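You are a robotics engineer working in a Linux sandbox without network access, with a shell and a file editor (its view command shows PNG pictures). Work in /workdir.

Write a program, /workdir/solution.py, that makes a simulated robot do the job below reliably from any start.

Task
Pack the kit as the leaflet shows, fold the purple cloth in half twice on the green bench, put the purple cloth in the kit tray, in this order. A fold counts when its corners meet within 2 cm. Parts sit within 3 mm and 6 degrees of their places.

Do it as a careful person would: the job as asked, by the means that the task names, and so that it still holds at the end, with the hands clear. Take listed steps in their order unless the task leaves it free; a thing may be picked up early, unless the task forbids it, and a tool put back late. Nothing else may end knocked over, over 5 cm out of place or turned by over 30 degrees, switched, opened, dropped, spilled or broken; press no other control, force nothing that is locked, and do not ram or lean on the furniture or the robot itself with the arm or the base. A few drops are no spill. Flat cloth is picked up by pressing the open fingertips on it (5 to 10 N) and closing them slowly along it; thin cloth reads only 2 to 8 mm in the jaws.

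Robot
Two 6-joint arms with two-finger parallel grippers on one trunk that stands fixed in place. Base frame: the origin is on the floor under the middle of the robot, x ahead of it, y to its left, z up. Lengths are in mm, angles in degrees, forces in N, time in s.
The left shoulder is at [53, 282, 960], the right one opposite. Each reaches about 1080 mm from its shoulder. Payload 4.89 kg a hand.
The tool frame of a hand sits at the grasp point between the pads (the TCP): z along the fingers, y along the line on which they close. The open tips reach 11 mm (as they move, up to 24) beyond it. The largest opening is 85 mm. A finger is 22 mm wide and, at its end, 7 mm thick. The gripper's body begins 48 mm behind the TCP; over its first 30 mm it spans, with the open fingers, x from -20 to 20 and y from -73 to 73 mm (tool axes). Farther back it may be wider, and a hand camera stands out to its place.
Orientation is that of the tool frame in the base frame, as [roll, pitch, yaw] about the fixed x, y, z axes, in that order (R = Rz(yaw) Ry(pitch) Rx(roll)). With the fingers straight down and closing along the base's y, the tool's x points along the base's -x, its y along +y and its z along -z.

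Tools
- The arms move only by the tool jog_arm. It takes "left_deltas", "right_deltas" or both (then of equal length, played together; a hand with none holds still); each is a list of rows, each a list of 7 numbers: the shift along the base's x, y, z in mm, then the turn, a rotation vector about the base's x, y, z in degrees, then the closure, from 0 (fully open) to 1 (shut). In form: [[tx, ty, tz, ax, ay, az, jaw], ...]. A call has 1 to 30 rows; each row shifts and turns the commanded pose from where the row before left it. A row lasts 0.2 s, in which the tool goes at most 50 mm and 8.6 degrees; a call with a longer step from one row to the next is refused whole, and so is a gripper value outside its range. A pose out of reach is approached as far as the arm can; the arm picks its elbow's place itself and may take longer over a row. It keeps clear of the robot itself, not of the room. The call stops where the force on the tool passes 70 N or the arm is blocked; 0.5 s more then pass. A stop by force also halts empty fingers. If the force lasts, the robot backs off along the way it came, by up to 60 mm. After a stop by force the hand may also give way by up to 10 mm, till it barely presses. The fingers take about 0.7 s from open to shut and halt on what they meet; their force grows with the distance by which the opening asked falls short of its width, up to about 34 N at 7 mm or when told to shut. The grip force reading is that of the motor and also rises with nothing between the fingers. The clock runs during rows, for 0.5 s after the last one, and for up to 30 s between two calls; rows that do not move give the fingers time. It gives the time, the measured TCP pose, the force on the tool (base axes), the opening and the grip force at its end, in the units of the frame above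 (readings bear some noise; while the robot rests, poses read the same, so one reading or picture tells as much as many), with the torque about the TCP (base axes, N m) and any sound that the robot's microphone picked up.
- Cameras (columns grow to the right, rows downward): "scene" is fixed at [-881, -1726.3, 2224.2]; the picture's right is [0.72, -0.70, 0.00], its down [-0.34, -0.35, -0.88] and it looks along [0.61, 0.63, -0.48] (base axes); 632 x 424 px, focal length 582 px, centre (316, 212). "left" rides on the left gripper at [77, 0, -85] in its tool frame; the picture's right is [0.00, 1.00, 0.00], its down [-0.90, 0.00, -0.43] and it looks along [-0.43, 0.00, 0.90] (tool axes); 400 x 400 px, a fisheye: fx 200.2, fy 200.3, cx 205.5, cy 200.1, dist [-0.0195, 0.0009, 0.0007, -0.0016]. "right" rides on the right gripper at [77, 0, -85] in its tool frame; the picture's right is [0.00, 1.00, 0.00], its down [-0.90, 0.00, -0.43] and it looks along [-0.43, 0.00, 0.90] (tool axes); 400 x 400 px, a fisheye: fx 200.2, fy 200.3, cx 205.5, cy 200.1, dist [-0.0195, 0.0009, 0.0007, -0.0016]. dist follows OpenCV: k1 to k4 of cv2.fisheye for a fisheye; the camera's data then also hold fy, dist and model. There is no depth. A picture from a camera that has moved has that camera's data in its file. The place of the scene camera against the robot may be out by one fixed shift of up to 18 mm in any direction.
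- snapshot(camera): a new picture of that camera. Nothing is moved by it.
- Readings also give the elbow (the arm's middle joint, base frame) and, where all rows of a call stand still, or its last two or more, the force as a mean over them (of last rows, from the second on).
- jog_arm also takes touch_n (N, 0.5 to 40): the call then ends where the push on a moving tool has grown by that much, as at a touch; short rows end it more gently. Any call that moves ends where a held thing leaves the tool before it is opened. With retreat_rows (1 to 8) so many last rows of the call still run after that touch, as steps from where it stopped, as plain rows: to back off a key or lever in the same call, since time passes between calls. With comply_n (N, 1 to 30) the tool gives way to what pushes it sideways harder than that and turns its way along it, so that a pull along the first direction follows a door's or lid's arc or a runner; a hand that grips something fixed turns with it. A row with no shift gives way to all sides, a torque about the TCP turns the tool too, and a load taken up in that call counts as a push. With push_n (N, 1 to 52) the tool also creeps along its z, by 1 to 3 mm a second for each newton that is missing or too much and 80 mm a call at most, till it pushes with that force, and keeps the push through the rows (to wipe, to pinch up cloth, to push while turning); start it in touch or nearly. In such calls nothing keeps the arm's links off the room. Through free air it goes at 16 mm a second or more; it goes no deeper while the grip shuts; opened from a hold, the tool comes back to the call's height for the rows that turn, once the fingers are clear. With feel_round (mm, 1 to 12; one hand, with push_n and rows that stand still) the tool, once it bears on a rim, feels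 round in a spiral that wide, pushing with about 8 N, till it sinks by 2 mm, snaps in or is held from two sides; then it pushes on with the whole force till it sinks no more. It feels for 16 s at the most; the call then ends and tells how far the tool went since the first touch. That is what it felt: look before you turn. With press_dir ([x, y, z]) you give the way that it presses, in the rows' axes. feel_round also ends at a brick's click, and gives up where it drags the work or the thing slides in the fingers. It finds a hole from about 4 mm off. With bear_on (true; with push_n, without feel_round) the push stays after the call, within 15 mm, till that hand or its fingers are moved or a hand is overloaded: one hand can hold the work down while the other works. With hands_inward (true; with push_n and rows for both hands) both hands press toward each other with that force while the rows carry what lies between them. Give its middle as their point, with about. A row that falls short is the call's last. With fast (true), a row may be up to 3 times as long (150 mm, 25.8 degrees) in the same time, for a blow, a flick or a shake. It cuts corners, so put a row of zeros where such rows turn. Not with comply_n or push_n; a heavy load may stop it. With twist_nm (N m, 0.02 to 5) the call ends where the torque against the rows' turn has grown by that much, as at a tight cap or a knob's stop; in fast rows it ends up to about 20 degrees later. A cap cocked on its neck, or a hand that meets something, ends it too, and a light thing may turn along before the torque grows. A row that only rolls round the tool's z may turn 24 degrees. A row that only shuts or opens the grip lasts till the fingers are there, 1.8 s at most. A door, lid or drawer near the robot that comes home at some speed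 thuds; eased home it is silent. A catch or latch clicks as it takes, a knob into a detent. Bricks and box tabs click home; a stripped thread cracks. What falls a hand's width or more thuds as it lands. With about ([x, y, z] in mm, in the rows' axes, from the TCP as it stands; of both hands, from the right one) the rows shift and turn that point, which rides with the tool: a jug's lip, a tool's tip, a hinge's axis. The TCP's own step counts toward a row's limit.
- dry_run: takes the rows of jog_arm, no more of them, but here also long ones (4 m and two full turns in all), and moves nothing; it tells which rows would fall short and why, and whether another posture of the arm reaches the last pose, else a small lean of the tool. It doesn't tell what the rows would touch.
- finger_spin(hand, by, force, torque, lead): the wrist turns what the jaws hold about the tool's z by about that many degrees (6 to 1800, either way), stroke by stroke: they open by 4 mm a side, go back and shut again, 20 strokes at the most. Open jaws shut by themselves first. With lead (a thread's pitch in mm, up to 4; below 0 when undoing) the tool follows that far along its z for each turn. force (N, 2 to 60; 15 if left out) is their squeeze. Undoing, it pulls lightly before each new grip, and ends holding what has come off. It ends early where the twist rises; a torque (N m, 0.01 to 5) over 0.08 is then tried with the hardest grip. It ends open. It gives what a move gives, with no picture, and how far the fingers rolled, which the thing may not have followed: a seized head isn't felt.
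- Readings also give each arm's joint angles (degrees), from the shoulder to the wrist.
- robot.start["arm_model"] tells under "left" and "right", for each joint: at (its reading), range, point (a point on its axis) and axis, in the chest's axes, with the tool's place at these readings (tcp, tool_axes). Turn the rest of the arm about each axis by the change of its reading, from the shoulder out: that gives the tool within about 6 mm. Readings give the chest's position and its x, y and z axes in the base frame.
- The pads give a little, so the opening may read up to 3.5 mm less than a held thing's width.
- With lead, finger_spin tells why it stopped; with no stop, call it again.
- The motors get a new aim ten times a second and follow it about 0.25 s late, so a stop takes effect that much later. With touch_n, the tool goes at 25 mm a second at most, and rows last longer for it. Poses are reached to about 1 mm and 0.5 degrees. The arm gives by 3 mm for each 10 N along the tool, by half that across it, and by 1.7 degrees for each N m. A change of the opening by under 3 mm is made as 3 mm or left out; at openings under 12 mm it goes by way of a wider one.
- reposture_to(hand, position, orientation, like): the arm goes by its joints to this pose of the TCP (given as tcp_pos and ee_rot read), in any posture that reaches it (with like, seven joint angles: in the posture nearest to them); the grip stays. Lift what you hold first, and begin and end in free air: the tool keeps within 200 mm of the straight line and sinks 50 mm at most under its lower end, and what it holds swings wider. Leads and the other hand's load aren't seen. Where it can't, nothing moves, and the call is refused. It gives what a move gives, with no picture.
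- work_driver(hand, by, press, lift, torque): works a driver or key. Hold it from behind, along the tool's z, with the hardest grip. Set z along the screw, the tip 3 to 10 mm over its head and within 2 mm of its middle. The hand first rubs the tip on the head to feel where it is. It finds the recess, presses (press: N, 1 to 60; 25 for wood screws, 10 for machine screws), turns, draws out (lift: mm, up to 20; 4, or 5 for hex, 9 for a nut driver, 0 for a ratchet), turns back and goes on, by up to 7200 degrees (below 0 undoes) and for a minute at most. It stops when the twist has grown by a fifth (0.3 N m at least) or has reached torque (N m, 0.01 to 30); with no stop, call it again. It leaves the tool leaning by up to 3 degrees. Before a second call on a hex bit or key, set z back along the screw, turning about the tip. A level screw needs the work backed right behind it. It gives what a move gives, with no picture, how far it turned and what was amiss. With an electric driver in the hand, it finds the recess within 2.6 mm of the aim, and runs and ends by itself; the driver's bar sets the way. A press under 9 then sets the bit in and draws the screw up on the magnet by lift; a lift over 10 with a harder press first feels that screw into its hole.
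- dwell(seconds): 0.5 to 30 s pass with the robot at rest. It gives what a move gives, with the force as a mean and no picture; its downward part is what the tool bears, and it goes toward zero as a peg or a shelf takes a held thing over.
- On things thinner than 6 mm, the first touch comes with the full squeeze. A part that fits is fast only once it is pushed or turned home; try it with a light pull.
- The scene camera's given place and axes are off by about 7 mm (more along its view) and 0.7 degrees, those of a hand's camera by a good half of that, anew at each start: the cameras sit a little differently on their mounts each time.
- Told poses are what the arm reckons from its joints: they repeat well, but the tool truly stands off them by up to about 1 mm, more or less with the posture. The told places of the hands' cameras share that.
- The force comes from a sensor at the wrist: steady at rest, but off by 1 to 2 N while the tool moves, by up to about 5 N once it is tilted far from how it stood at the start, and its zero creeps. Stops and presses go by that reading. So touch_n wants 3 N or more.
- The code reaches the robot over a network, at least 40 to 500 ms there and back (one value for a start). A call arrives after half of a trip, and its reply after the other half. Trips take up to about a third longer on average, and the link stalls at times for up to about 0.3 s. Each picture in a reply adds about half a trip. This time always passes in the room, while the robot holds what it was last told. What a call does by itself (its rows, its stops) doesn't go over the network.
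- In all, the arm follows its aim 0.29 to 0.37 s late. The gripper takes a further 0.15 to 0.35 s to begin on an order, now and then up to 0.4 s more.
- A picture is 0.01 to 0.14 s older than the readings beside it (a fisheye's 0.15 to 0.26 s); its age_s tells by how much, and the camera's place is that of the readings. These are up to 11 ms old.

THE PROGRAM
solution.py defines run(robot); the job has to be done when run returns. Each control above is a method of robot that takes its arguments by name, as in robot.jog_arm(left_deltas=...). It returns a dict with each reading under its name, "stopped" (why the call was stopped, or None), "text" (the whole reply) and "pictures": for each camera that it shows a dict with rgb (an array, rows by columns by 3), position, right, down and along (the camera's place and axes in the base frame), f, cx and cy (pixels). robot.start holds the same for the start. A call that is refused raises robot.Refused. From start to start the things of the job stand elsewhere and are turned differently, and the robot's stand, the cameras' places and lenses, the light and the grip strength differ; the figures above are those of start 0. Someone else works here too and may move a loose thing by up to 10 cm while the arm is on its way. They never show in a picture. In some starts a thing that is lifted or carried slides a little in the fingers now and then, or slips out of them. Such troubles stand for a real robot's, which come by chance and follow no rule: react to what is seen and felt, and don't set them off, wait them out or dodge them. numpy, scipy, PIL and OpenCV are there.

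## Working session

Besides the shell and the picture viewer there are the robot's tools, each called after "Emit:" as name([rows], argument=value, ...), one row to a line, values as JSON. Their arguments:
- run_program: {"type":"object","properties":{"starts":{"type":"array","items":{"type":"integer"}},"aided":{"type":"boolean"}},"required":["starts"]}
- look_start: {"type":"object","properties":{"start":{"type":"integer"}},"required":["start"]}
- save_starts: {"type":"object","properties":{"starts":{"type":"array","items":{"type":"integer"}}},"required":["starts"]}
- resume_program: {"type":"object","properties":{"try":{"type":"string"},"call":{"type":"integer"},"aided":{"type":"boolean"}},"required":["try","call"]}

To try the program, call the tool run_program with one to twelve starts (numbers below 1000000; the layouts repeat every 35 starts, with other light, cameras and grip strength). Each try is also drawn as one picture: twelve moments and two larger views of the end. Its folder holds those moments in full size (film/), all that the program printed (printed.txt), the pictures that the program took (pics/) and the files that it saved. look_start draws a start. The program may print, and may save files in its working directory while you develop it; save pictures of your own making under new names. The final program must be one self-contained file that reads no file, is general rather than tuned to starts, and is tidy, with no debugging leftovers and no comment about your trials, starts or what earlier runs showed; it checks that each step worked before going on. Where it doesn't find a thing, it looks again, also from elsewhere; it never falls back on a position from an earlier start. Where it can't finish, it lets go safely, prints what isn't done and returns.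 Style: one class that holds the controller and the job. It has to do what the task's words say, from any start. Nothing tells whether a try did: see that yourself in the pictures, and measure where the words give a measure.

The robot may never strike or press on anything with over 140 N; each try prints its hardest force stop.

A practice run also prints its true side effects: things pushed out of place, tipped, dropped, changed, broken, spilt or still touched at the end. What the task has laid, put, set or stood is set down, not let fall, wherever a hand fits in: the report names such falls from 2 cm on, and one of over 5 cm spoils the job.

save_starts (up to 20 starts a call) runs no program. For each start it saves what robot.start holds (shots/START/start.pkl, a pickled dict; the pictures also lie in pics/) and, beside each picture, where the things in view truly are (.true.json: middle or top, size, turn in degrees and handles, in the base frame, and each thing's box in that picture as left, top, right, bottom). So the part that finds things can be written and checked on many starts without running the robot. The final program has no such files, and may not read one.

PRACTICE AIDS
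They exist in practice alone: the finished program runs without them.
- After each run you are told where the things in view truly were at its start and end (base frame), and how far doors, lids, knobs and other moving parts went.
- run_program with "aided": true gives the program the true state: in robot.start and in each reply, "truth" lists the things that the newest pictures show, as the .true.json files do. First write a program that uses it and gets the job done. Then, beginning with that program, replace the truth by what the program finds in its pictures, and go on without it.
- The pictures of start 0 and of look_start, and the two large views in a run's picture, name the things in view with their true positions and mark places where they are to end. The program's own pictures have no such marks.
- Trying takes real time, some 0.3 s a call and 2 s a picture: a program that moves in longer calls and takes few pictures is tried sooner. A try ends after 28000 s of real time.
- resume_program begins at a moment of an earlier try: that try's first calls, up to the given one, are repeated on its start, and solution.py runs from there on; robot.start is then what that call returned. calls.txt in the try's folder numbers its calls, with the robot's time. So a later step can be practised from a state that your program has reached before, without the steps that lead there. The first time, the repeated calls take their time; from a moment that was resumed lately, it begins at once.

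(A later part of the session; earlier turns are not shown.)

```bash
cd /workdir; cat src/p4_survey.py src/p5_kit.py src/p9_run.py
```

```text
    # ------------------------------------------------------------------ the tray, the parts, the leaflet

    def find_row(self, view):
        """The rack's five holes, or the tubes in them, in a row; None if not all of them show."""
        middle = view.origin[:2] + view.axes[2, :2] * 100
        points = self.find_holes(view, middle, 340)
        if any(part.seated and part.kind == "tube" for part in self.parts):
            points += [xy for xy, _ in self.find_tops(view, "tube", TRAY_FLOOR, middle, 340)]
        for first, last in combinations(points, 2):
            if abs(np.linalg.norm(last - first) / np.ptp(SLOTS_U) - 1) < 0.1:
                row = np.linspace(first, last, 5)
                misses = np.linalg.norm(row[:, None] - np.array(points), axis=-1)
                if misses.min(1).max() < 4:
                    return np.array(points)[misses.argmin(1)]
        return None

    def compartment_side(self, view, row):
        """The side of the row on which the tray goes on for the longer way: 1 left, -1 right, 0 unclear."""
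        along = unit(row[-1] - row[0])
        across = np.array([-along[1], along[0]])
        wood = np.median(warmth(self.sample(view, at((row[1:] + row[:-1])[None] / 2, RACK_TOP))))

        def wooden(us, side):
            spots = row[2] + np.array(us)[:, None, None] * along + side * np.arange(115, 180, 8)[:, None] * across
            return np.mean(warmth(self.sample(view, at(spots, TRAY_RIM))) > wood - 0.35)

        left, right = (wooden((-90, -45, 0, 45, 90), side) - wooden((-130, 130), side) for side in (1, -1))
        return np.sign(left - right) if max(left, right) > 0.7 and abs(left - right) > 0.25 else 0

    def set_tray(self, middle, yaw):
        self.tray_middle, self.tray_axes = np.asarray(middle), heading(np.array([yaw, yaw + 90]))

    def find_tray(self, hand):
        """Looks over the bench till the rack shows; gives the view and the row of holes in it."""
        axes = attitude(50, 25, True) if hand == "right" else attitude(-10, 10)
        places = [(790, 40, 1040), (700, 120, 1040), (830, 150, 1040), (720, -80, 1040), (850, -40, 1000)]
        if self.tray_middle is not None:
            places.insert(0, (*self.tray_middle - [10, 30 if hand == "right" else -30], 1020))
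        for place in places:
            view = self.look_from(hand, place, axes)
            row = self.find_row(view)
            side = 0 if row is None else self.compartment_side(view, row)
            if side:
                row = row[::-1] if side > 0 else row
                yaw = bearing(row[-1] - row[0])
                self.set_tray(row.mean(0) - KINDS["tube"]["row_v"] * heading(yaw + 90), yaw)
                return view, row
        raise Failure("the kit tray is not to be seen")

    def calibrate(self, hand):
        """Finds how the hand's camera sits on its mount, from views of the rack from several sides."""
        if hand == "right":
            sides = [((-10, -40, 950), attitude(100, 30, True)), ((-20, -30, 950), attitude(45, 42, True)),
                     ((-60, 30, 990), attitude(60, 10, True))]
        else:
            sides = [((-10, 110, 970), attitude(-90, 10)), ((-110, 40, 960), attitude(-10, 10)),
                     ((-70, -40, 1000), attitude(35, 0))]
        sights = [self.find_tray(hand)]
        for offset, axes in sides * 2:
            view = self.look_from(hand, at(self.slot_place("tube", 2), 0) + offset, axes)
            row = self.find_row(view)
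            if row is not None and (row[-1] - row[0]) @ self.tray_axes[0] < 0:
                row = row[::-1]
            if row is not None and np.linalg.norm(row[2] - sights[0][1][2]) < 14:
                sights.append((view, row))
            else:
                again = self.find_tray(hand)
                if np.linalg.norm(again[1][2] - sights[0][1][2]) > 4:       # the tray has been moved
                    sights = [again]
            if len(sights) == 4:
                break
        rays = [(at(row, self.row_levels()) - view.origin) @ view.axes.T for view, row in sights]

        def misfit(x):
            self.set_tray(x[6:8], x[8])
            misses = [x[:6] / [4, 4, 7, 0.4, 0.4, 0.4]]
            for (view, _), ray in zip(sights, rays):
                origin, axes = self.remount(view.origin, view.axes, x[:6])
                ray = ray @ axes
                seen = origin[:2] + ray[:, :2] * ((self.row_levels() - origin[2]) / ray[:, 2])[:, None]
                off = seen - self.slot_place("tube", np.arange(5))
                misses += [off.mean(0) / 0.4, (off - off.mean(0)).ravel() / 0.25]
            return np.concatenate(misses)

        start = np.r_[np.zeros(6), self.tray_middle, bearing(self.tray_axes[0])]
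        found = least_squares(misfit, start, loss="soft_l1").x
        self.set_tray(found[6:8], found[8])
        self.mount[hand] = self.mount[hand] + found[:6]

    def row_levels(self):
        """The level of what shows in each slot of the tubes' row: the hole's rim or a tube's top."""
        levels = np.full(5, RACK_TOP)
        for part in self.parts:
            if part.seated and part.kind == "tube":
                levels[part.slot] = part.top
        return levels

    def track_tray(self, view, near):
        """Corrects the tray's place from the holes and parts that show around a point of it."""
        marks = [("hole", self.slot_place("tube", slot), RACK_TOP, 1.0)
                 for slot in np.flatnonzero(self.row_levels() == RACK_TOP)]
        marks += [(part.kind, self.slot_place(part.kind, part.slot), part.top, 0.1)
                  for part in self.parts if part.seated]
        pairs = [(xy, self.fit_circle(view, kind, xy, z), trust / (1 + (np.linalg.norm(xy - near) / 80) ** 2))
                 for kind, xy, z, trust in marks]
        pairs = [pair for pair in pairs if pair[1] is not None]
        if len(pairs) < 2:
            return False
        expected, seen, weight = (np.array(column) for column in zip(*pairs))
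        was, now = np.average(expected, 0, weight), np.average(seen, 0, weight)
        a, b = expected - was, seen - now
        angle = np.arctan2(weight @ (a[:, 0] * b[:, 1] - a[:, 1] * b[:, 0]), weight @ (a * b).sum(1) + 600)
        spin = turn(UP, np.degrees(angle))[:2, :2]
        if np.average(np.linalg.norm(a @ spin.T - b, axis=1), weights=weight) > 1.5:
            return False
        self.set_tray(now + spin @ (self.tray_middle - was), bearing(self.tray_axes[0]) + np.degrees(angle))
        for part in self.parts:
            if part.seated:
                part.xy = self.slot_place(part.kind, part.slot)
        return True

    def standing_parts(self, view, foot=BENCH):
        """The parts that stand upright on a level, well inside the view."""
        middle = view.origin[:2] + view.axes[2, :2] * 60
        found = [Part(kind, colour, xy, foot) for kind in KINDS
                 for xy, colour in self.find_tops(view, kind, foot, middle, 1.15 * (view.origin[2] - foot))]

        def is_side_of(part, other):
            body = (view.origin[:2] - other.xy) * other.height / (view.origin[2] - foot)
            share = np.clip((part.xy - other.xy) @ body / (body @ body + 1e-6), 0, 1)
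            return (part.kind == "tube" and (share > 0 or other.kind == "spool")
                    and np.linalg.norm(other.xy + share * body - part.xy) < other.radius + 3)

        def on_level(part):
            return (np.abs(self.tray_axes @ (part.xy - self.tray_middle)) < TRAY_HALF).all() == (foot > BENCH)

        return [part for part in found if on_level(part)
                and np.linalg.norm(part.xy - view.origin[:2]) < 1.1 * (view.origin[2] - part.top)
                and not any(other is not part and is_side_of(part, other) for other in found)]

    def survey(self):
        """Looks over the bench's right end from one place after another.

        After each look it yields the view and the parts that two views so far agree on.
        """
        once, twice = [], []
        for place, toward in (((760, -190, 1060), 25), ((790, -290, 1010), 80), ((720, -90, 1010), 40),
                              ((870, -190, 1010), 35), ((660, -260, 1010), 25), ((780, -420, 1010), 60),
                              ((840, -300, 990), 25), ((840, -90, 990), 60), ((680, -150, 990), 90)):
            view = self.look_from("right", place, attitude(toward, 25, True))
            seen = self.standing_parts(view)
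            for part in seen:
                if any(self.alike(part, other) and np.linalg.norm(part.xy - other.xy) < 6 for other in once):
                    twice = [other for other in twice if not self.alike(part, other)
                             and np.linalg.norm(part.xy - other.xy) > 20] + [part]
            once += seen
            yield view, twice

    def find_parts(self):
        """Finds the five spools and the five tubes; gives the views that it took."""
        views = []
        for view, parts in self.survey():
            views.append(view)
            if all(sum(part.kind == kind for part in parts) == 5 for kind in KINDS):
                self.parts = parts
                return views
        raise Failure("five spools and five tubes are not to be seen")

    def find_again(self, part):
        """Looks for a part that is not where it was, and notes where the other loose ones are now."""
        for _, parts in self.survey():
            found = False
            for seen in parts:
                known = min((other for other in self.parts if other.kind == seen.kind),
                            key=lambda other: self.colour_gap(seen, other))
                if not known.seated:
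                    known.xy, known.foot = seen.xy, seen.foot
                    found |= known is part
            if found:
                return
        raise Failure(f"a {part.kind} is lost")

    @staticmethod
    def colour_gap(part, other):
        return np.linalg.norm((part.colour - other.colour) * [1, 0.6, 0.8])

    def alike(self, part, other):
        return part.kind == other.kind and self.colour_gap(part, other) < 0.33

    def find_drawing(self, view):
        """The leaflet's drawing of the kit from above: its place, and its colours by kind and slot."""
        lean = np.radians(LEAFLET_LEAN)
        right, up = np.array([0.0, -1.0, 0.0]), np.array([np.sin(lean), 0.0, np.cos(lean)])
        corner = np.array([(self.leaflet_foot or 980) - 40 * np.tan(lean), view.origin[1] + 330, BENCH - 40])

        def in_room(pixels):
            return corner + pixels[..., :1] * right + pixels[..., 1:] * up

        page = self.sample(view, in_room(np.stack(np.meshgrid(np.arange(660.0), np.arange(380.0)), -1)))
        warm = cv2.GaussianBlur(warmth(page), (0, 0), 1)
        light = page.min(-1)
        brown = (warm - np.median(warm[light >= np.percentile(light, 85)]) > 0.24) & (page.max(-1) > 35)
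        brown = cv2.morphologyEx(brown.astype(np.uint8), cv2.MORPH_OPEN, np.ones((3, 3)))
        for outline in cv2.findContours(brown, cv2.RETR_EXTERNAL, cv2.CHAIN_APPROX_SIMPLE)[0]:
            hull = cv2.convexHull(outline)
            middle, size, angle = cv2.minAreaRect(hull)
            if not (50 < min(size) < 130 and abs(max(size) / min(size) - 1.3) < 0.2
                    and cv2.contourArea(hull) > 0.88 * size[0] * size[1]):
                continue
            box = cv2.boxPoints((middle, size, angle))
            box = hull[np.linalg.norm(hull[:, 0] - box[:, None], axis=-1).argmin(1), 0].astype(np.float32)
            for start in range(4):
                corners = np.roll(box, start, 0)
                if np.linalg.norm(corners[1] - corners[0]) > np.linalg.norm(corners[2] - corners[1]):
                    continue
                to_page = cv2.getPerspectiveTransform(
                    np.float32(TRAY_HALF * [[-1, -1], [1, -1], [1, 1], [-1, 1]]), corners)

                def dots(v, radius, warp=to_page):
                    spots = np.c_[SLOTS_U, np.full(5, v)][:, None] + radius * heading(np.arange(0, 360, 20))
                    return np.median(self.sample(view, in_room(cv2.perspectiveTransform(spots, warp))), 1)

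                rack, tubes = dots(79, 4), dots(KINDS["tube"]["row_v"], 3)
                spools = dots(KINDS["spool"]["row_v"], 10)
                if (np.ptp(chroma(rack), axis=0).max() < 0.2
                        and np.linalg.norm(chroma(tubes) - chroma(rack), axis=1).min() > 0.2):
                    ray = in_room(np.array(middle)) - view.origin
                    place = view.origin + ray * (BENCH + 56 - view.origin[2]) / ray[2]
                    return place, {"tube": np.c_[chroma(tubes), np.zeros(5)],
                                   "spool": np.c_[chroma(spools), np.log(spools.mean(1) / rack.mean(1))]}
        return None

    def read_leaflet(self, views):
        """Gives each part its slot, by the colours in the leaflet's drawing of the kit from above."""
        sights = [sight for sight in map(self.find_drawing, views) if sight]
        place = sights[0][0] if sights else np.array([1000.0, -170.0, BENCH + 56])
        for offset in ((-125, -20, 170), (-130, -70, 170), (-130, 40, 180), (-190, -130, 230), (-190, 110, 230)):
            sight = self.find_drawing(self.look_from("right", place + offset, attitude(25, 55, True)))
            if sight is None:
                continue
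            self.leaflet_foot = sight[0][0] - 56 * np.tan(np.radians(LEAFLET_LEAN))
            agreement = []
            for kind, drawn in sight[1].items():
                parts = [part for part in self.parts if part.kind == kind]
                drawn, real = (c - c.mean(0) for c in (drawn, np.array([part.colour for part in parts])))
                likeness = real @ drawn.T / np.linalg.norm(real) / np.linalg.norm(drawn)
                rows, slots = linear_sum_assignment(likeness, maximize=True)
                agreement.append(likeness[rows, slots].sum())
                for part, slot in zip(parts, slots):
                    part.slot = int(slot)
            self.dbg = agreement
            if min(agreement) > 0.85:
                return
        raise Failure("the leaflet cannot be read")

    # ------------------------------------------------------------------ packing the kit

    def park(self, hand):
        if hand == "left":
            self.go(hand, [600, 520, 1030], attitude(0, 0), 85)
        else:
            self.go(hand, [600, -150, 960], attitude(50, 20, True), 85)

    def rise(self, hand, level):
        here = self.pose(hand)[0]
        return here[2] >= level or self.go(hand, at(here, level), step=30)

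    def spot_part(self, view, part, radius):
        """The middle of a part's top if it shows within some distance of where it should be."""
        for xy, colour in self.find_tops(view, part.kind, part.foot, part.xy, radius + 20):
            seen = Part(part.kind, colour, xy)
            known = min((other for other in self.parts if other.kind == part.kind),
                        key=lambda other: self.colour_gap(seen, other))
            if known is part and np.linalg.norm(xy - part.xy) < radius:
                return xy
        return None

    def take(self, hand, part, axes, grip):
        """Closes the fingers on a standing part and lifts it; False if it is not there."""
        def tcp(above=0.0):
            return at(part.xy, part.top + above) - axes @ grip

        opening = 2 * (part.radius + JAW_PLAY)
        self.rise(hand, CARRY + 30)
        self.go(hand, at(tcp(), CARRY + 35), axes, opening + 20)
        xy = self.spot_part(self.look(hand), part, 12)
        if xy is None:
            return False
        part.xy = xy
        self.go(hand, tcp(28), axes, opening, rows=3)
        xy = self.spot_part(self.look(hand), part, 5)
        if xy is None:
            return False
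        part.xy = xy
        self.go(hand, tcp(28), axes)
        if not self.go(hand, tcp(), axes, step=5, touch_n=6):
            self.rise(hand, CARRY + 30)
            return False
        self.settle(hand, tcp(), axes)
        self.go(hand, gap=0)
        if abs(self.reading[hand + "_finger_gap"] - 2 * part.radius) > 4:
            self.go(hand, gap=opening)
            self.rise(hand, CARRY + 30)
            return False
        return self.go(hand, tcp(CARRY - part.foot), step=25)

    def holds(self, hand, part):
        return self.reading[hand + "_finger_gap"] > 2 * part.radius - 6

    def insert(self, hand, part, axes, grip):
        """Stands the held part on its peg or in its hole and lets go; False if it is lost on the way."""
        seat = KINDS[part.kind]["seat"]
        behind = heading(bearing(axes[:, 2]))
        for distance in (85, 120, 60):
            self.go(hand, at(self.slot_place("tube", part.slot) - distance * behind, CARRY + part.height)
                    - axes @ grip, axes, step=35)
            view = self.look(hand)
            if not self.holds(hand, part):
                return False
            if self.track_tray(view, self.slot_place(part.kind, part.slot)):
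                break
            self.find_tray(hand)
        else:
            raise Failure("the rack is not to be made out")
        here, turned = self.pose(hand)
        top = here + turned @ grip
        xy = self.fit_circle(view, part.kind, top, top[2])
        self.dbg = None if xy is None else (xy - top[:2]).round(1)
        if xy is not None:
            grip = turned.T @ (at(xy, top[2]) - here)

        def tcp(foot):
            return at(self.slot_place(part.kind, part.slot), foot + part.height) - axes @ grip

        entry = (PEG_TOP if part.kind == "spool" else RACK_TOP) + 5
        self.play({hand: (tcp(CARRY), axes, None)}, {hand: (tcp(entry), axes, None)}, step=20)
        self.settle(hand, tcp(entry), axes)
        self.go(hand, tcp(seat - 3), axes, step=3, touch_n=5)
        self.note("down", hand, self.pose(hand)[0] - tcp(seat))
        if self.pose(hand)[0][2] > tcp(seat + 4)[2] and self.holds(hand, part):
            self.go(hand, rows=10, push_n=8, press_dir=[0, 0, -1], feel_round=4)
            self.note("felt", hand, self.pose(hand)[0] - tcp(seat))
        self.go(hand, gap=2 * (part.radius + JAW_PLAY))
        self.go(hand, self.pose(hand)[0] + 55 * UP, step=20)
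        return True

    def is_seated(self, hand, part):
        """Checks by sight that the part stands in its slot, and notes that."""
        placed = Part(part.kind, part.colour, self.slot_place(part.kind, part.slot), KINDS[part.kind]["seat"])
        xy = self.fit_circle(self.look(hand), part.kind, placed.xy, placed.top)
        self.note("seated", hand, None if xy is None else self.tray_axes @ (xy - placed.xy))
        if xy is not None and np.linalg.norm(xy - placed.xy) < 3.5:
            part.xy, part.foot, part.seated = placed.xy, placed.foot, True
        return part.seated

    def pack_part(self, part):
        for _ in range(5):
            plan = self.plan_transfer("right", part, self.slot_place(part.kind, part.slot), KINDS[part.kind]["seat"])
            if plan is None:
                print("no plan")
                return
            take, put, grip = plan
            if self.take("right", part, take, grip) and self.insert("right", part, put, grip) \
                    and self.is_seated("right", part):
                return
            self.go("right", gap=85)
            self.find_again(part)
        raise Failure(f"a {part.kind} does not go into its place")

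    def pack_kit(self):
        self.play({"left": ([600, 520, 1030], None, None), "right": ([700, -220, 1000], attitude(-70, 0), None)},
                  {"right": ([720, -100, 980], attitude(50, 25, True), None)})
        self.calibrate("right")
        self.read_leaflet(self.find_parts())
        for kind in KINDS:
            for part in sorted((part for part in self.parts if part.kind == kind),
                               key=lambda part: -self.slot_place(kind, part.slot)[1]):
                self.pack_part(part)
        self.park("right")

    def work(self):
        self.pack_kit()


def run(robot):
    KitPacker(robot).work()
```

```bash
cd /workdir; cat src/dbg.py; cat dev/m.py dev/w.py dev/q.py
```

```text
import pickle, traceback
class Spy:
    def __init__(s, robot): s.r = robot; s.start = robot.start; s.Refused = robot.Refused; s.truth = {}; s.n = 0; s.calls = 0; s.take(robot.start)
    def take(s, r):
        for t in r.get('truth') or []:
            s.truth[t['name'] + ('^' if 'top' in t else '')] = t
    def __getattr__(s, k):
        f = getattr(s.r, k)
        def g(**kw):
            r = f(**kw); s.take(r); s.last = r; s.calls += 1
            if r.get('stopped') and 'as much as was asked' not in r['stopped']: print(f'   #{s.calls} STOP', r['stopped'][:150])
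            if any('reach' in x for x in r): print(f'   #{s.calls} REACH')
            if k == 'jog_arm':
                for x in r:
                    if 'sound' in x or 'heard' in x or 'microph' in x: print(f'   #{s.calls}', x, str(r[x])[:80])
            return r
        return g
class Dev(KitPacker):
    def look(s, hand):
        v = super().look(hand); r = s.robot; r.n += 1
        import sys
        fr = sys._getframe(1); fr = fr.f_back if fr.f_code.co_name == 'look_from' else fr
        d = dict(v.lens); d.update(cam=hand, tag=fr.f_code.co_name, truth=r.last.get('truth'), mount=s.mount[hand], call=r.calls,
                                   read={k: x for k, x in s.reading.items() if k not in ('pictures', 'truth', 'text', 'arm_model')})
        pickle.dump(d, open(f'v{r.n:03d}_{hand}_{d["tag"]}.pkl', 'wb'))
        return v
    def note(s, tag, hand, v):
        print(tag, None if v is None else np.round(v, 1).tolist(), *([s.dbg, s.reading[hand + '_finger_gap']] if tag == 'down' else []), end='\n' if tag == 'seated' else ' ')
    def calibrate(s, hand):
        super().calibrate(hand); t = s.robot.truth.get('kit tray')
        print('cal', hand, s.mount[hand].round(1), t and ((s.tray_middle - t['centre'][:2]).round(1), round(bearing(s.tray_axes[0]) - t['yaw'], 1)))
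    def pack_part(s, part):
        print(f'#{s.robot.calls} {part.kind[0]}{part.slot}', end=' '); super().pack_part(part)
    def find_again(s, part):
        print('AGAIN', s.robot.n, end=' '); super().find_again(part); print(part.xy.round(), end=' ')
def run(robot):
    d = Dev(Spy(robot))
    try: d.work()
    except Exception: print(traceback.format_exc()[-700:])
import numpy as np, pickle, time
from scipy.spatial.transform import Rotation as Rot
DOWN=np.diag([-1.,1.,-1.]); CAM=np.array([77.,0,-85.]); H=('left','right')
def rz(a): return Rot.from_euler('z',a,degrees=True).as_matrix()
def ry(a): return Rot.from_euler('y',a,degrees=True).as_matrix()
def about(v,a): return Rot.from_rotvec(np.asarray(v,float)*a,degrees=True).as_matrix()
def att(psi,tilt,roll): return rz(psi)@ry(-tilt)@rz(roll)@DOWN
def unit(v): return v/np.linalg.norm(v)
def P3(p,z): return np.array([p[0],p[1],z],float)
def ang(d): return np.degrees(np.arctan2(d[1],d[0]))
def ik(h,p,R):
    sg=1 if h=='left' else -1
    z=R[:,2]; W=np.array(p,float)-241.8*z-np.array([60,420*sg,960])
    az=np.arctan2(W[1],W[0])+sg*np.arcsin(133.7/np.hypot(W[0],W[1]))
    e=np.array([np.cos(az),np.sin(az),0]); n=np.array([-e[1],e[0],0])
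    a=np.cross(z,n); a/=np.linalg.norm(a)
    W1=W-100*a
    return np.hypot(W1@e,W1[2]),-np.degrees(np.arctan2(R[:,1]@a,-R[:,0]@a))*sg,np.degrees(az)
def tcp(tip,R):
    low=-R[:,0]*np.clip(R[2,0]/.2,-1,1)*11
    return np.array(tip,float)-R[:,2]*24-low
class B:
    def __init__(s,robot):
        s.r=robot; s.last=robot.start; s.n=0
        s.jaw={h:(0. if robot.start[h+'_finger_gap']>80 else 1. if robot.start[h+'_grip_force']>10 else 1-robot.start[h+'_finger_gap']/85) for h in H}
    def pose(s,h):
        return np.array(s.last[h+'_tcp_pos']),Rot.from_euler('xyz',s.last[h+'_ee_rot'],degrees=True).as_matrix()
    def move(s,segs,step=40,turn=8,**kw):
        hs=[h for h in H if any(h in g for g in segs)]; st={h:[*s.pose(h),s.jaw[h]] for h in hs}; rows={h:[] for h in hs}
        for seg in segs:
            n=seg.get('n',1); goal={}
            for h in hs:
                p0,R0,j0=st[h]; p,R,g=seg.get(h,(None,None,None))
                p=p0 if p is None else np.array(p,float); R=R0 if R is None else R; j=j0 if g is None else 1-g/85
                w=Rot.from_matrix(R@R0.T).as_rotvec(degrees=True)
                n=int(max(n,np.ceil(np.linalg.norm(p-p0)/step),np.ceil(np.linalg.norm(w)/turn))); goal[h]=(p,R,j,w)
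            for h in hs:
                p0,R0,j0=st[h]; p,R,j,w=goal[h]
                rows[h]+=[[*map(float,(p-p0)/n),*map(float,w/n),float(j0+(j-j0)*(k+1)/n)] for k in range(n)]; st[h]=[p,R,j]
        for i in range(0,len(rows[hs[0]]),30):
            s.last=s.r.jog_arm(**{h+'_deltas':rows[h][i:i+30] for h in hs},**kw)
            o=[k for k in s.last if 'reach' in k]
            if o: print('REACH',o)
            if s.last['stopped']: print('STOP',s.last['stopped'][:90])
            if s.last['stopped'] or o: break
        for h in hs: s.jaw[h]=st[h][2]
    def tips(s,seq,**kw): s.move([{h:(tcp(*w[h]),w[h][1],None) for h in w} for w in seq],**kw)
    def snap(s,c,tag=''):
        r=s.r.snapshot(camera=c); s.n+=1
        d=dict(r['pictures'][c]); d['tag']=tag; d['cam']=c; d['truth']=r.get('truth')
        d['read']={k:v for k,v in s.last.items() if k not in('pictures','truth','text','arm_model')}
        pickle.dump(d,open(f'v{s.n:03d}_{c}_{tag}.pkl','wb')); s.pic=d
        return r
    def truth(s,name,r=None,key='centre'):
        for t in (r or s.r.start)['truth']:
            if t['name']==name and key in t: return t
    def cloth(s,c,tag):
        t=s.truth('purple cloth',s.snap(c,tag))
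        if t is None: print('no cloth'); return
        C=np.array(t['own_corners']); print('  ',tag,C.astype(int).tolist(),'top',t['top_z'],'open',t['lies_open']); return C
    def rd(b,hs,tag):
        if tag in ('pressed','closed','eased','lift') and (tag!='pressed' or min(b.last[h+'_contact_force'][2] for h in hs)>5): return
        print(f"   {tag} t{b.last['time']:.0f}",*[f"|z {b.last[h+'_tcp_pos'][2]:.1f} g {b.last[h+'_finger_gap']} gf {b.last[h+'_grip_force']:.0f} Fz {b.last[h+'_contact_force'][2]}" for h in hs])
    def press(b,pts,A,g,f,z=745):
        b.move([{h:(tcp(P3(pts[h],z+45),A[h]),A[h],g) for h in pts},{h:(tcp(P3(pts[h],z),A[h]),A[h],None) for h in pts}])
        b.move([{**{h:(None,None,None) for h in pts},'n':10}],push_n=f,press_dir=[0,0,-1]); b.rd(pts,'pressed')
    def pinch(b,pts,A,g,f,n=6,z=745):
        b.press(pts,A,g,f,z)
        b.move([{**{h:(None,None,0) for h in pts},'n':n}],push_n=f,press_dir=[0,0,-1]); b.rd(pts,'closed')
        b.move([{**{h:(b.pose(h)[0]+[0,0,4],None,None) for h in pts},'n':3},{'n':2}]); b.rd(pts,'eased')
def lean(pts,psi,pitch=0):
    for t in range(10,50,2):
        R=ry(-pitch)@att(psi,t,-180)
        if all(ik('right',tcp(p,R),R)[0]<803 for p in pts): break
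    return t
def world(b):
    C=np.array(b.truth('purple cloth')['own_corners'])[:,:2]; tr=b.truth('kit tray'); E=b.truth('green bench',key='top')['top'][0]-283
    K=np.array(tr['centre'][:2])+np.array([[145,112],[145,-112],[-145,112],[-145,-112]])@rz(tr['yaw'])[:2,:2].T
    return C,E,K[:,1].max()
def drag(b,oh):
    h='left'; C,E,wall=world(b)
    c=C.mean(0); yaw=ang(C[0]+C[3]-C[1]-C[2])-90; c2=np.array([E+132-oh,wall+145])
    p=c+rz(yaw)[:2,:2]@[-60,0]; q=c2+[-60,0]
    b.press({h:p},{h:att(yaw,0,0)},80,7,z=737)
    b.move([{h:(P3(q,b.pose(h)[0][2]),att(0,0,0),None)}],step=12,turn=3,push_n=7,press_dir=[0,0,-1])
    b.move([{h:(P3(q,800),None,None)},{h:(P3(c2+[20,0],900),None,85)}])
    return b.cloth(h,'drag')
def layout(b):
    k=tuple(int(v) for v in b.truth('kit tray')['centre'][:2]); return LAY[k]
LAY={(782, 114): 0, (843, 102): 1, (779, 111): 2, (780, 107): 3, (783, 128): 4, (769, 120): 5, (830, 59): 6, (823, 48): 7, (781, 61): 8, (763, 101): 9, (791, 38): 10, (838, 61): 11, (835, 112): 12, (783, 112): 13, (772, 44): 14, (786, 93): 15, (771, 57): 16, (786, 123): 17, (831, 72): 18, (794, 153): 19, (825, 70): 20, (772, 56): 21, (789, 42): 22, (814, 53): 23, (782, 113): 24, (821, 39): 25, (792, 72): 26, (783, 138): 27, (817, 42): 28, (770, 111): 29, (789, 61): 30, (815, 64): 31, (780, 91): 32, (829, 66): 33, (780, 122): 34}
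def corners(b,c,tag):
    t=b.truth('purple cloth',b.snap(c,tag)); b.t=t
    return None if t is None else np.array(t['own_corners'])
def I(v): return np.round(v).astype(int).tolist()
def drag(b,oh):
    h='left'; C,E,wall=world(b)
    c=C.mean(0); yaw=ang(C[0]+C[3]-C[1]-C[2])-90; c2=np.array([E+132-oh,wall+145])
    p=c+rz(yaw)[:2,:2]@[-60,0]; q=c2+[-60,0]
    b.press({h:p},{h:att(yaw,0,0)},80,7,z=737)
    b.move([{h:(P3(q,b.pose(h)[0][2]),att(0,0,0),None)}],step=12,turn=3,push_n=7,press_dir=[0,0,-1])
    b.move([{h:(P3(q,800),None,None)},{h:(P3(c2+[20,0],900),None,85)}])
    return corners(b,h,'drag')
def grab1(b,g=32,s=14,dx=(4,4)):
    _,E,wall=world(b); C=drag(b,-4)[:,:2]; d=unit(C[0]+C[3]-C[1]-C[2]); psi=ang(d); n=np.array([d[1],-d[0]])
    pts={'left':(C[0]+C[3])/2-d*(s+2)+n*dx[0],'right':(C[1]+C[2])/2+d*(s-2)+n*dx[1]}
    t=lean([P3(pts['right']+n*30,740)],psi)
    A={'left':att(psi-180,8,0),'right':att(psi,t,-180)}
    b.move([{'right':([620,-150,1000],att(0,0,-60),None),'left':([700,480,920],att(-45,0,0),None)},{'right':([620,50,960],att(60,t,-160),None)},{h:(tcp(P3(pts[h],800),A[h]),A[h],None) for h in H}])
    b.pinch(pts,A,g,8,n=6 if g<50 else 12,z=745 if g<50 else 739)
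    def w(x,z,l,y=0): return {h:(P3(pts[h]+n*(30+x)+d*y,z),about(P3(d,0),-l)@A[h]) for h in H}
    b.tips([w(-30,760,0)],step=15); D=corners(b,'left','bite')[:,:2]
    e=[(D[i]-pts[h])@n for i,h in enumerate(('left','right','right','left'))]
    print('lean',t,'bite',I([-e[0]-e[3],-e[1]-e[2]]),I(e),[b.last[h+'_finger_gap'] for h in H])
    return w,n,d
def pr1(b,tag):
    C=corners(b,'left',tag); print('  ',tag,I(C[0]-C[3]),I(C[1]-C[2]),*([I(C[:,2])] if 'hang' in tag else []))
    return C
def spread(C):
    D=np.linalg.norm(C[:,None]-C,axis=-1); return int(round(D.max()))
def pr2(b,tag):
    C=corners(b,'left',tag); M=C-C.mean(0); print('  ',tag,spread(C),'x',I(M[:,0]),'y',I(M[:,1]),'z',I(C[:,2]-741),b.t['lies_open'])
    return C
def fold1(b,**kw):
    w,n,d=grab1(b,**kw); _,E,wall=world(b)
    b.tips([w(-20,800,8),w(10,885,20)],step=15)
    b.tips([w(10,858,20),w(-50,836,30),w(-115,772,45),w(-135,750,45)],step=12)
    b.move([{**{h:(None,None,16) for h in H},'n':2}])
    b.move([{h:(b.pose(h)[0]+P3(-n*25,6),None,None) for h in H},{h:(b.pose(h)[0]+P3(-n*40,60),None,None) for h in H}],step=15)
    b.move([{'left':(P3([E+110,wall+145],890),att(0,0,0),85),'right':([600,-50,950],att(60,20,-180),None)}])
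    return pr1(b,'f1')
def grab2(b,C,g=44,f=9,bias=0,inn=50,rows=6):
    h='left'; C=C[:,:2]; d=unit(C[0]+C[3]-C[1]-C[2]); n=np.array([d[1],-d[0]]); A=att(ang(n),0,0)
    p=C.mean(0)-n*inn+d*bias
    b.pinch({h:p},{h:A},g,f,n=rows,z=746 if g<62 else 741); b.tips([{h:(P3(p,760),A)}],step=15); D=corners(b,h,'bite2')[:,:2]; e=(D-p)@d
    print('   g,f,bias,inn',g,f,bias,inn,'bite2 N,F',I([e[0]+e[1],e[3]+e[2]]),I(e),b.last[h+'_finger_gap'])
    def w(x,z,l): return {h:(P3(p+n*25+d*x,z),about(P3(n,0),-l)@A)}
    return w,p,n,d,A
def fold2(b,C,g=85,f=9,bias=0,inn=40):
    h='left'; w,p,n,d,A=grab2(b,C,g,f,bias,inn,rows=12)
    u=(g-44)/2
    b.tips([w(0,830,0),w(80,885-u,-10)],step=15)
    b.tips([w(80,852-u,-10),w(20,826-u,-25),w(-35+u,770,-45),w(-52+u,753,-45)],step=10)
    b.move([{h:(None,None,20),'n':2}]); q=b.pose(h)[0]
    b.move([{h:(q+P3(-d*(25+u),8+u*.5),None,None)},{h:(q+P3(-d*(35+u),60),None,None)}],step=15)
    b.move([{h:(P3(p+n*30,880),A,85)}]); return pr2(b,'f2')
def carry(b,C,g,dy,dx,f=9):
    h='left'; K=np.array(b.t['corners'])[:,:2]; k=C[:,:2].mean(0); A=att(0,0,0)
    ys=np.sort(K[:,1]); xs=np.sort(K[:,0]); y0=ys[:2].mean(); xc=xs.mean(); p=np.array([k[0]-dx,y0+dy]); L=k[1]-p[1]
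    b.pinch({h:p},{h:A},g,f,n=10,z=748); print('   carry',g,dy,dx,'size',I([xs[2:].mean()-xs[:2].mean(),k[1]-y0]),'gap',b.last[h+'_finger_gap']); pr2(b,'got')
    t=b.truth('kit tray',b.snap('scene','s'),key='top'); yaw=(t['yaw']+180)%180-90; c=np.array(t['top'][:2]); u=L-g/2
    b.tips([{h:(P3(p+[0,30],800),A)},{h:(P3(p+[0,60],800+u+15),A)}],step=12); pr2(b,'hang3')
    A=att(yaw,0,0); d=A[:2,1]; n=np.array([d[1],-d[0]]); q=c+n*(p[0]-xc)
    b.tips([{h:(P3(q+d*x,z),A)} for x,z in ((60,815+u),(70,765+u),(70,748+u),(25,728+u),(62-u,757))],step=10); pr2(b,'laid3')
    b.move([{h:(None,None,24),'n':3}]); q=b.pose(h)[0]
    b.move([{h:(q+P3(-d*18,12),None,None)},{h:(q+P3(-d*22,50),None,None)}],step=10)
    b.move([{h:(P3(c+n*30,880),None,85)}]); pr2(b,'f3'); print('   in tray',I((np.array(b.t['centre'][:2])-c)),b.t['top_z'])
def lay2(b,w,n,hang,x0,run,rel=16):
    u=116-hang
    b.tips([w(-20,min(800,741+hang*.6),8),w(x0,741+hang+25,20)],step=15)
    x=x0-run; r=hang-28-12
    b.tips([w(x0,741+hang+10,20),w(x,741+hang-28,32),w(x-r+12,772,45),w(x-r-8,752,45)],step=10)
    b.move([{**{h:(None,None,rel) for h in H},'n':2}])
    b.move([{h:(b.pose(h)[0]+P3(-n*(25+u*.7),6+u*.5),None,None) for h in H},{h:(b.pose(h)[0]+P3(-n*(40+u*.7),60),None,None) for h in H}],step=15)
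def park(b,xy):
    b.move([{'left':(P3(xy,890),att(0,0,0),85),'right':([600,-50,950],att(60,20,-180),None)}])
def spin(b,C,sg):
    h='left'; _,E,wall=world(b); C=C[:,:2]; d=unit(C[0]+C[3]-C[1]-C[2]); n=np.array([d[1],-d[0]]); p=C.mean(0)-n*58
    a0=0 if sg<0 else -90
    b.press({h:p},{h:att(a0+ang(n),0,0)},80,7,z=739); z=b.pose(h)[0][2]
    b.move([{h:([E+135,wall+160,z],att(a0+sg*24,0,0),None)},{h:([E+135,wall+140,z],att(a0+sg*70,0,0),None)},{h:([E+135,wall+82,z],att(a0+sg*90,0,0),None)}],step=12,turn=4,push_n=7,press_dir=[0,0,-1])
    b.move([{h:([E+135,wall+82,800],None,None)},{h:([E+150,wall+82,890],att(0,0,0),85)}])
    return pr1(b,'spun')
def fold2h(b,C,sg,g,bias,s=18,ll=20):
    _,E,wall=world(b); C=C[:,:2]; n=unit(C[0]+C[3]-C[1]-C[2])*-sg; d=np.array([-n[1],n[0]]); psi=ang(d); m=C.mean(0)+n*bias*-sg
    pts={'left':m+d*98,'right':m+d*s} if sg<0 else {'left':m-d*s,'right':m-d*98}
    t=max(20,lean([P3(pts['right']+n*45,740)],psi))
    A={'left':att(psi-180,ll,0),'right':att(psi,t,-180)}
    b.move([{'left':(P3(pts['left']+d*80,900),att(-60,10,0),None)},{h:(tcp(P3(pts[h],820),A[h]),A[h],None) for h in H}])
    b.pinch(pts,A,g,9,n=12,z=741)
    def w(x,z,l,y=0): return {h:(P3(pts[h]+n*(30+x)+d*y,z),about(P3(d,0),-l)@A[h]) for h in H}
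    b.tips([w(-30,760,0)],step=15); D=corners(b,'left','bite2')[:,:2]; e=(D-m)@n*-sg-bias
    print('   sg,g,bias,s,lean',sg,g,bias,s,t,'bite2',I([e[0]+e[1],e[3]+e[2]]),I(e),[b.last[h+'_finger_gap'] for h in H])
    lay2(b,w,n,133-g/2,15,85,20); park(b,[E+120,m[1]-sg*60]); return pr2(b,'f2')
def carry2(b,C,sg,g,way,a=14,s=22,f=9):
    h='left'; k=C[:,:2].mean(0); K=np.array(b.t['corners'])[:,:2]; mid=K.mean(0)
    ix,iy=np.array([-1.,0]),np.array([0,-sg*1.]); v,o=(iy,ix) if way=='y' else (ix,iy); a0=0 if way=='y' else -90
    p=k+v*(a+g/2+3)+o*s; A=att(a0,0,0)
    b.pinch({h:p},{h:A},g,f,n=12,z=745); print('   carry',g,way,a,s,'size',I(np.ptp(K,axis=0)),'gap',b.last[h+'_finger_gap']); pr2(b,'got')
    t=b.truth('kit tray',b.snap('scene','s'),key='top'); yaw=(t['yaw']+180)%180-90; c=np.array(t['top'][:2]); R=rz(yaw)[:2,:2]
    b.tips([{h:(P3(p,800),A)},{h:(P3(p,880),A)}],step=12); pr2(b,'hang3')
    A=att(a0+yaw,0,0); q=c+R@(p-mid); v=R@v; o=R@o; z=(1 if way=='y' else .3)
    b.tips([{h:(P3(q+v*x*z+o*y,zz),A)} for x,y,zz in ((40,12,880),(40,12,820),(15,5,780),(0,0,754))],step=10); pr2(b,'laid3')
    b.move([{h:(None,None,None),'n':5}],push_n=5,press_dir=[0,0,-1])
    b.move([{h:(None,None,g),'n':14}],push_n=5,press_dir=[0,0,-1]); q=b.pose(h)[0]
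    b.move([{h:(q+[0,0,40],None,None)},{h:(P3(c+[30,0],880),att(0,0,0),85)}],step=20); pr2(b,'f3'); print('   in tray',I((np.array(b.t['centre'][:2])-c)),b.t['top_z'])
def fold1b(b,g,dx):
    w,n,d=grab1(b,g=g,dx=dx); _,E,wall=world(b)
    lay2(b,w,n,132-g/2,10,65,16); park(b,[E+110,wall+145]); return pr1(b,'f1')
```

```bash
cd /workdir; cat dev/r.py dev/s.py dev/c21.py dev/c22.py dev/c20.py; cat tools/tab.py tools/vw4.py tools/geo.py
```

```text
L='left'
def edge(b): return world(b)[1:]
def slide(b,p,a0,q,a1,g=80,look=None):
    b.move([{L:(P3(p,850),att(a0,0,0),g)}]); b.press({L:p},{L:att(a0,0,0)},g,7,z=741); z=b.pose(L)[0][2]
    q=np.atleast_2d(q); n=len(q)
    b.move([{L:(P3(q[i],z),att(a0+(a1-a0)*(i+1)/n,0,0),None)} for i in range(n)],step=12,turn=4,push_n=7,press_dir=[0,0,-1])
    b.move([{L:(P3(q[-1],800),None,None)},{L:(P3(q[-1]+[30,0],880),att(0,0,0),85)}])
def watch(b,y):
    E,wall=edge(b); b.move([{'right':([560,-120,950],att(0,20,0),85)},{'right':([E-50,y-190,850],att(55,50,0),None)}])
def ext(g): return 24-13*(g/85)**2
def take(b,y,T=75,g=50):
    E,_=edge(b); R=att(0,T,90); z=R[:,2]; dn=np.array([z[2],0,-z[0]])
    def low(x,h,g): return {L:(np.array([E+x,y,h])-z*ext(g)-dn*g/2,R,g)}
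    b.move([{L:([E-20,y,860],att(0,20,60),g)},{L:([E-90,y,790],R,None)},low(-50,708,g),low(-5,708,g)],step=30)
    b.move([low(-3,736,g)],step=10); b.snap('right','under'); b.snap(L,'under')
    b.move([{**low(-2,740,g/2),'n':4},{**low(-2,741,0),'n':4},{'n':3}])
    print('   took',b.last['left_finger_gap'],b.last['left_contact_force']); b.snap('right','took')
def tip(p,R): return {L:(np.array(p,float)-R[:,2]*24,R,None)}
def flip(b,C,s,hgt,oh=24):
    E,wall=edge(b); p=C[:,:2].mean(0); d=unit((C[0]+C[3]-C[1]-C[2])[:2]); n=np.array([d[1],-d[0]]); m=p-n*62
    yc=wall+150; slide(b,m,ang(n),[[E+135,yc],[E+130-oh,yc]],-90); C=pr1(b,'spun'); watch(b,yc)
    near,far=(C[1]+C[2])/2,(C[0]+C[3])/2; y=near[1]+s; bite=E-2-near[0]; take(b,y)
    xc=far[0]-130; R=130-bite
    for th in (25,50,75,100,125,150):
        seg=tip([xc-R*np.cos(np.radians(th))*(1 if th<90 else .95),y,743+hgt*R*np.sin(np.radians(th))],att(0,np.clip(80-th*.9,-15,50),90))
        b.move([seg],step=12)
        if th in (75,150): b.snap('right',f'arc{th}')
    C=corners(b,L,'arc'); far=(C[0]+C[3])/2; now=(C[1]+C[2])/2; print('   bite',round(bite),'far',I(far-[xc+130,y-s,741]),'held',I(now-far))
    y+=far[1]-near[1]; T=min(t for t in range(-30,1,3) if ik(L,tip([far[0]-bite,y,750],att(0,t,90))[L][0],att(0,t,90))[0]<803); A=att(0,T,90)
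    b.move([tip([far[0]-bite-4,y,768],A),tip([far[0]-bite,y,750],A)],step=8); b.snap('right','laid'); pr2(b,'laid')
    b.move([{L:(None,None,14),'n':3}]); q=b.pose(L)[0]
    b.move([{L:(q+[18,0,10],None,None)},{L:(q+[22,0,50],None,None)}],step=8)
    b.move([{L:([far[0]-40,yc,880],att(0,0,0),85)}]); return pr2(b,'f2')
def fold2m(b,C,bias,inn,lay):
    g=85; w,p,n,d,A=grab2(b,C,g,9,bias,inn,rows=12); watch(b,p[1]-40); hang=90
    b.tips([w(0,800,0),w(-40,741+hang+30,10)],step=12); pr2(b,'hang'); b.snap('right','hang')
    way={'long':[w(-50,741+hang+14,15),w(30,741+hang-25,30),w(85,772,45),w(105,753,45)],
         'vert':[w(-40,741+hang-12,10),w(10,741+hang-35,30),w(50,772,45),w(70,753,45)]}[lay]
    b.tips(way[:2],step=10); b.snap('right','mid'); b.tips(way[2:],step=10); pr2(b,'laid'); b.snap('right','laid')
    b.move([{L:(None,None,20),'n':2}]); q=b.pose(L)[0]
    b.move([{L:(q+P3(d*45,18),None,None)},{L:(q+P3(d*55,60),None,None)}],step=15)
    b.move([{L:(P3(p+n*10+d*20,880),A,85)}]); return pr2(b,'f2')
def carry3(b,C,s,oh=24):
    E,wall=edge(b); k=C[:,:2].mean(0); c=np.array(b.t['centre'][:2]); a=ang(k-c); a0=(a+45+45)%90-45
    rot=(-135-a+180)%360-180; a0=a0+(45 if rot<-120 else 0)
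    c2=np.array([E-oh+np.linalg.norm(k-c)*.707,wall+150]); slide(b,c,a0,c2,a0+rot,g=70); C=pr2(b,'edge')
    k=C.mean(0); y=k[1]+s; bite=E-2-k[0]; watch(b,y); take(b,y)
    b.move([tip([E+15,y,775],att(0,55,90)),tip([E+70,y,860],att(0,15,90)),tip([E+80,y,930],att(0,0,90))],step=15); b.snap('right','hang3')
    b.move([{'right':([560,-120,950],att(0,20,0),85)}])
    t=b.truth('kit tray',b.snap('scene','s'),key='top'); yaw=(t['yaw']+180)%180-90; c=np.array(t['top'][:2]); R=rz(yaw)[:2,:2]
    def w(y,z,l): return tip(P3(c+R@[s-64,y],745+z),att(yaw-90,l,90))
    b.move([w(-60,185,10)],step=25); pr2(b,'hang3')
    b.move([w(-80,138,15),w(-10,80,22),w(45,25,22),w(60,8,22)],step=10); pr2(b,'laid3')
    b.move([{L:(None,None,18),'n':3}]); q=b.pose(L)[0]
    b.move([{L:(q+P3(R@[0,14],12),None,None)},{L:(q+P3(R@[0,18],55),None,None)}],step=8)
    b.move([{L:(P3(c+[30,0],880),att(0,0,0),85)}]); pr2(b,'f3'); print('   bite',round(bite),'in tray',I((np.array(b.t['centre'][:2])-c)),b.t['top_z'])
def prc(b,tag,n,d):
    C=corners(b,'left',tag); M=C-C.mean(0); z=I(C[:,2]-741)
    print('  ',tag,spread(C),'a',I(M[:,:2]@n),'l',I(M[:,:2]@d),*(['z',z] if max(z)>5 or min(z)<-2 else []),b.t['lies_open']); return C
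def lay_y(b,p,n,d,A,sg,u,style):
    def w(x,z,l): return {L:(P3(p+n*25-sg*d*x,z),about(P3(n,0),sg*l)@A)}
    b.tips([w(0,830,0),w(80,885-u,-10)],step=15)
    if style=='old': b.tips([w(80,852-u,-10),w(20,826-u,-25),w(-35+u,770,-45),w(-52+u,753,-45)],step=10)
    else: b.tips([w(130,875-u,-15),w(40,826-u,-30),w(-35+u,770,-45),w(-52+u,753,-45)],step=10)
    return prc(b,style+'%+d'%sg,n,d)
def lay_e(b,A,sg,u,z=752):
    E,wall=edge(b); y=wall+150+sg*25; A=att(90*sg,0,0)
    def w(x,z,l): return {L:(P3([E+x,y],z),ry(l)@A)}
    q=b.pose(L)[0]; b.move([{L:(P3(q,900),None,None)}],step=15)
    b.tips([w(-30,870,0),w(-30,z+10,10)],step=20)
    b.tips([w(10,z+6,25),w(130-u,z,35)],step=10)
    return prc(b,'edge%+d'%sg,np.array([0,sg*1.]),np.array([-sg*1.,0]))
def back(b,p,A):
    q=b.pose(L)[0]; b.move([{L:(P3(q,890),None,None)},{L:(P3(p,900),A,None)}],step=15)
def hop(b,C,g,way,off,tag,f=9):
    k=C[:,:2].mean(0); c=np.array(b.t['centre'][:2]); sx,sy=np.sign(k-c); a0=0 if way=='y' else -90; A=att(a0,0,0)
    p=c+np.array([sx*off[0],sy*off[1]]); X,Y=np.array([1.,0]),np.array([0,1.])
    b.pinch({L:p},{L:A},g,f,n=12,z=747); print('   hop',g,way,off,'gap',b.last['left_finger_gap'])
    b.tips([{L:(P3(p,800),A)},{L:(P3(p,850),A)}],step=12); prc(b,'hang'+tag,X,Y)
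    b.tips([{L:(P3(p,754),A)}],step=10)
    b.move([{L:(None,None,None),'n':5}],push_n=5,press_dir=[0,0,-1])
    b.move([{L:(None,None,g),'n':14}],push_n=5,press_dir=[0,0,-1]); q=b.pose(L)[0]
    b.move([{L:(q+[0,0,40],None,None)},{L:(P3(c+[30,0],880),att(0,0,0),85)}],step=20); return prc(b,'hop'+tag,X,Y)
def run(robot):
    b=B(robot); k=layout(b)
    g,bias,inn,hp={21:(85,0,35,(70,'y',(0,0))),22:(85,3,35,(70,'x',(0,0))),10:(85,6,35,(85,'y',(25,0))),14:(85,3,20,(85,'x',(0,25))),6:(85,3,50,(70,'y',(35,0))),25:(70,3,35,(70,'x',(0,35))),19:(60,3,35,(60,'y',(35,10))),5:(85,3,35,(60,'x',(10,35)))}[k]
    C=fold1(b,dx=(6.5,-2)); w,p,n,d,A=grab2(b,C,g,9,bias,inn,rows=12); u=(g-44)/2
    lay_y(b,p,n,d,A,-1,u,'old'); lay_y(b,p,n,d,A,-1,u,'long'); lay_y(b,p+d*40,n,d,A,1,u,'old')
    lay_e(b,A,-1,u); back(b,p,A); lay_e(b,A,1,u); lay_e(b,A,1,u)
    b.move([{L:(None,None,20),'n':2}]); q=b.pose(L)[0]
    b.move([{L:(q+[25+u*.5,0,8+u],None,None)},{L:(q+[25+u*.5,0,60],att(90,0,0),None)}],step=15)
    b.move([{L:(q+[-10,-25,110],att(0,0,0),85)}]); C=prc(b,'f2',np.array([0,1.]),np.array([-1.,0]))
    hop(b,C,*hp,'1')
def edge(b): return 592.,178.
def run(robot):
    b=B(robot); E,wall=edge(b); C=corners(b,L,'f1'); yc=wall+160
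    C=to_edge(b,C,10,yc)
    for dx in (-4,-4,-4,10):
        m=np.array([E+100,yc]); slide(b,m,-90,m+[dx,0],-90); C=corners(b,L,'spun'); print('   over',dx,I(C[1]-[E,yc,741]),I(C[2]-[E,yc,741]))
    watch(b,yc-30); peel(b,C,12)
def run(robot):
    b=B(robot); k=layout(b)
    V={21:('A',33,.8),22:('A',50,.8),10:('A',66,.8),1:('A',45,.55),14:('B',-3,35,'long'),6:('B',-3,35,'vert'),25:('B',-3,45,'long'),19:('B',-3,25,'long')}[k]
    C=fold1(b,dx=(6.5,-2))
    C=flip(b,C,*V[1:]) if V[0]=='A' else fold2m(b,C,*V[1:])
    if spread(C)<45: carry3(b,C,45)
import sys,glob,re; sys.path[:0]=['/workdir/tools']
from geo import *
def cs(d,tag):
    fs=sorted(glob.glob(d+f'/v*_left_{tag}.pkl'))
    if not fs: return None
    p=load(fs[0]); return np.array([t for t in p['truth'] if t['name']=='purple cloth'][0]['own_corners']),np.array(p['read']['left_tcp_pos'])
f=lambda v:' '.join('%3d'%x for x in v)
for run in sys.argv[1:]:
    for d in sorted(glob.glob(f'/workdir/runs/{run}_start*')):
        t=open(d+'/printed.txt').read(); m=re.search(r'inn (\d+) \d+ (-?\d+) (\d+).*\] ([\d.]+)\n',t)
        if not m: continue
        a,_=cs(d,'f1'); b,p=cs(d,'bite2'); c=cs(d,'old-1') or cs(d,'f2')
        if c is None: continue
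        c=c[0]; pr=lambda C:np.r_[(C[0]-C[3])[:2],(C[1]-C[2])[:2]]
        print(d[-11:].replace('_start','/').split('s/')[-1].ljust(7),m[1],m[2].rjust(2),m[3],m[4].rjust(4),'|',f(pr(a)),'|',f(pr(b)),'|',f(pr(c)),'| flap x',f([(b[0]+b[3]-b[1]-b[2])[0]/2,(c[0]+c[3]-c[1]-c[2])[0]/2]),'l',f([(b[0]+b[3]+b[1]+b[2])[1]/2-2*p[1],(c[0]+c[3]-c[1]-c[2])[1]/2]),'|',int(np.linalg.norm(c[:,None]-c,axis=-1).max()))
import sys,glob; sys.path[:0]=['/workdir/tools']
from geo import *; from mont import mont
# vw4.py RUN scale starts(comma) tags...
ims=[];labs=[]
for s in sys.argv[3].split(','):
    for tag in sys.argv[4:]:
        fs=sorted(glob.glob(f'/workdir/runs/{sys.argv[1]}_start{s}/v*_{tag}.pkl'))
        ims.append(load(fs[-1])['rgb'][30:300,20:380] if fs else np.zeros((270,360,3),np.uint8)); labs.append(f'{s} {tag}')
n=len(sys.argv[4:]); mont(ims,'/workdir/tmp/a.png',n if n>3 else 2*n if n>1 else 6,float(sys.argv[2]),labels=labs)
import numpy as np, cv2, pickle, json, glob
def project(p,P):
    R=np.array([p['right'],p['down'],p['along']]); q=(np.asarray(P,float)-p['position'])@R.T
    if 'dist' in p:
        r=np.hypot(q[...,0],q[...,1])+1e-9; th=np.arctan2(r,q[...,2]); k=p['dist']; t2=th*th
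        td=th*(1+t2*(k[0]+t2*(k[1]+t2*(k[2]+t2*k[3]))))
        return np.stack([p['cx']+p['f']*td*q[...,0]/r,p['cy']+p['fy']*td*q[...,1]/r],-1)
    return np.stack([p['cx']+p['f']*q[...,0]/q[...,2],p['cy']+p['f']*q[...,1]/q[...,2]],-1)
def rect(p,c,z,yaw,w,h,s):
    a=np.radians(yaw); ex=np.array([np.cos(a),np.sin(a),0]); ey=np.array([-np.sin(a),np.cos(a),0])
    u=(np.arange(int(w*s))+.5)/s-w/2; v=h/2-(np.arange(int(h*s))+.5)/s
    P=np.array([c[0],c[1],z])+u[None,:,None]*ex+v[:,None,None]*ey
    uv=project(p,P).astype(np.float32)
    return cv2.remap(p['rgb'],uv[...,0],uv[...,1],cv2.INTER_CUBIC)
def load(f): return pickle.load(open(f,'rb'))
def truth(s):
    T={}
    for c in ('scene','left','right'):
        for t in json.load(open(f'/workdir/shots/{s%35}/pics/000_{c}.true.json'))['things']:
            T[t['name']+('^' if 'top' in t else '')]=t
    return T
```

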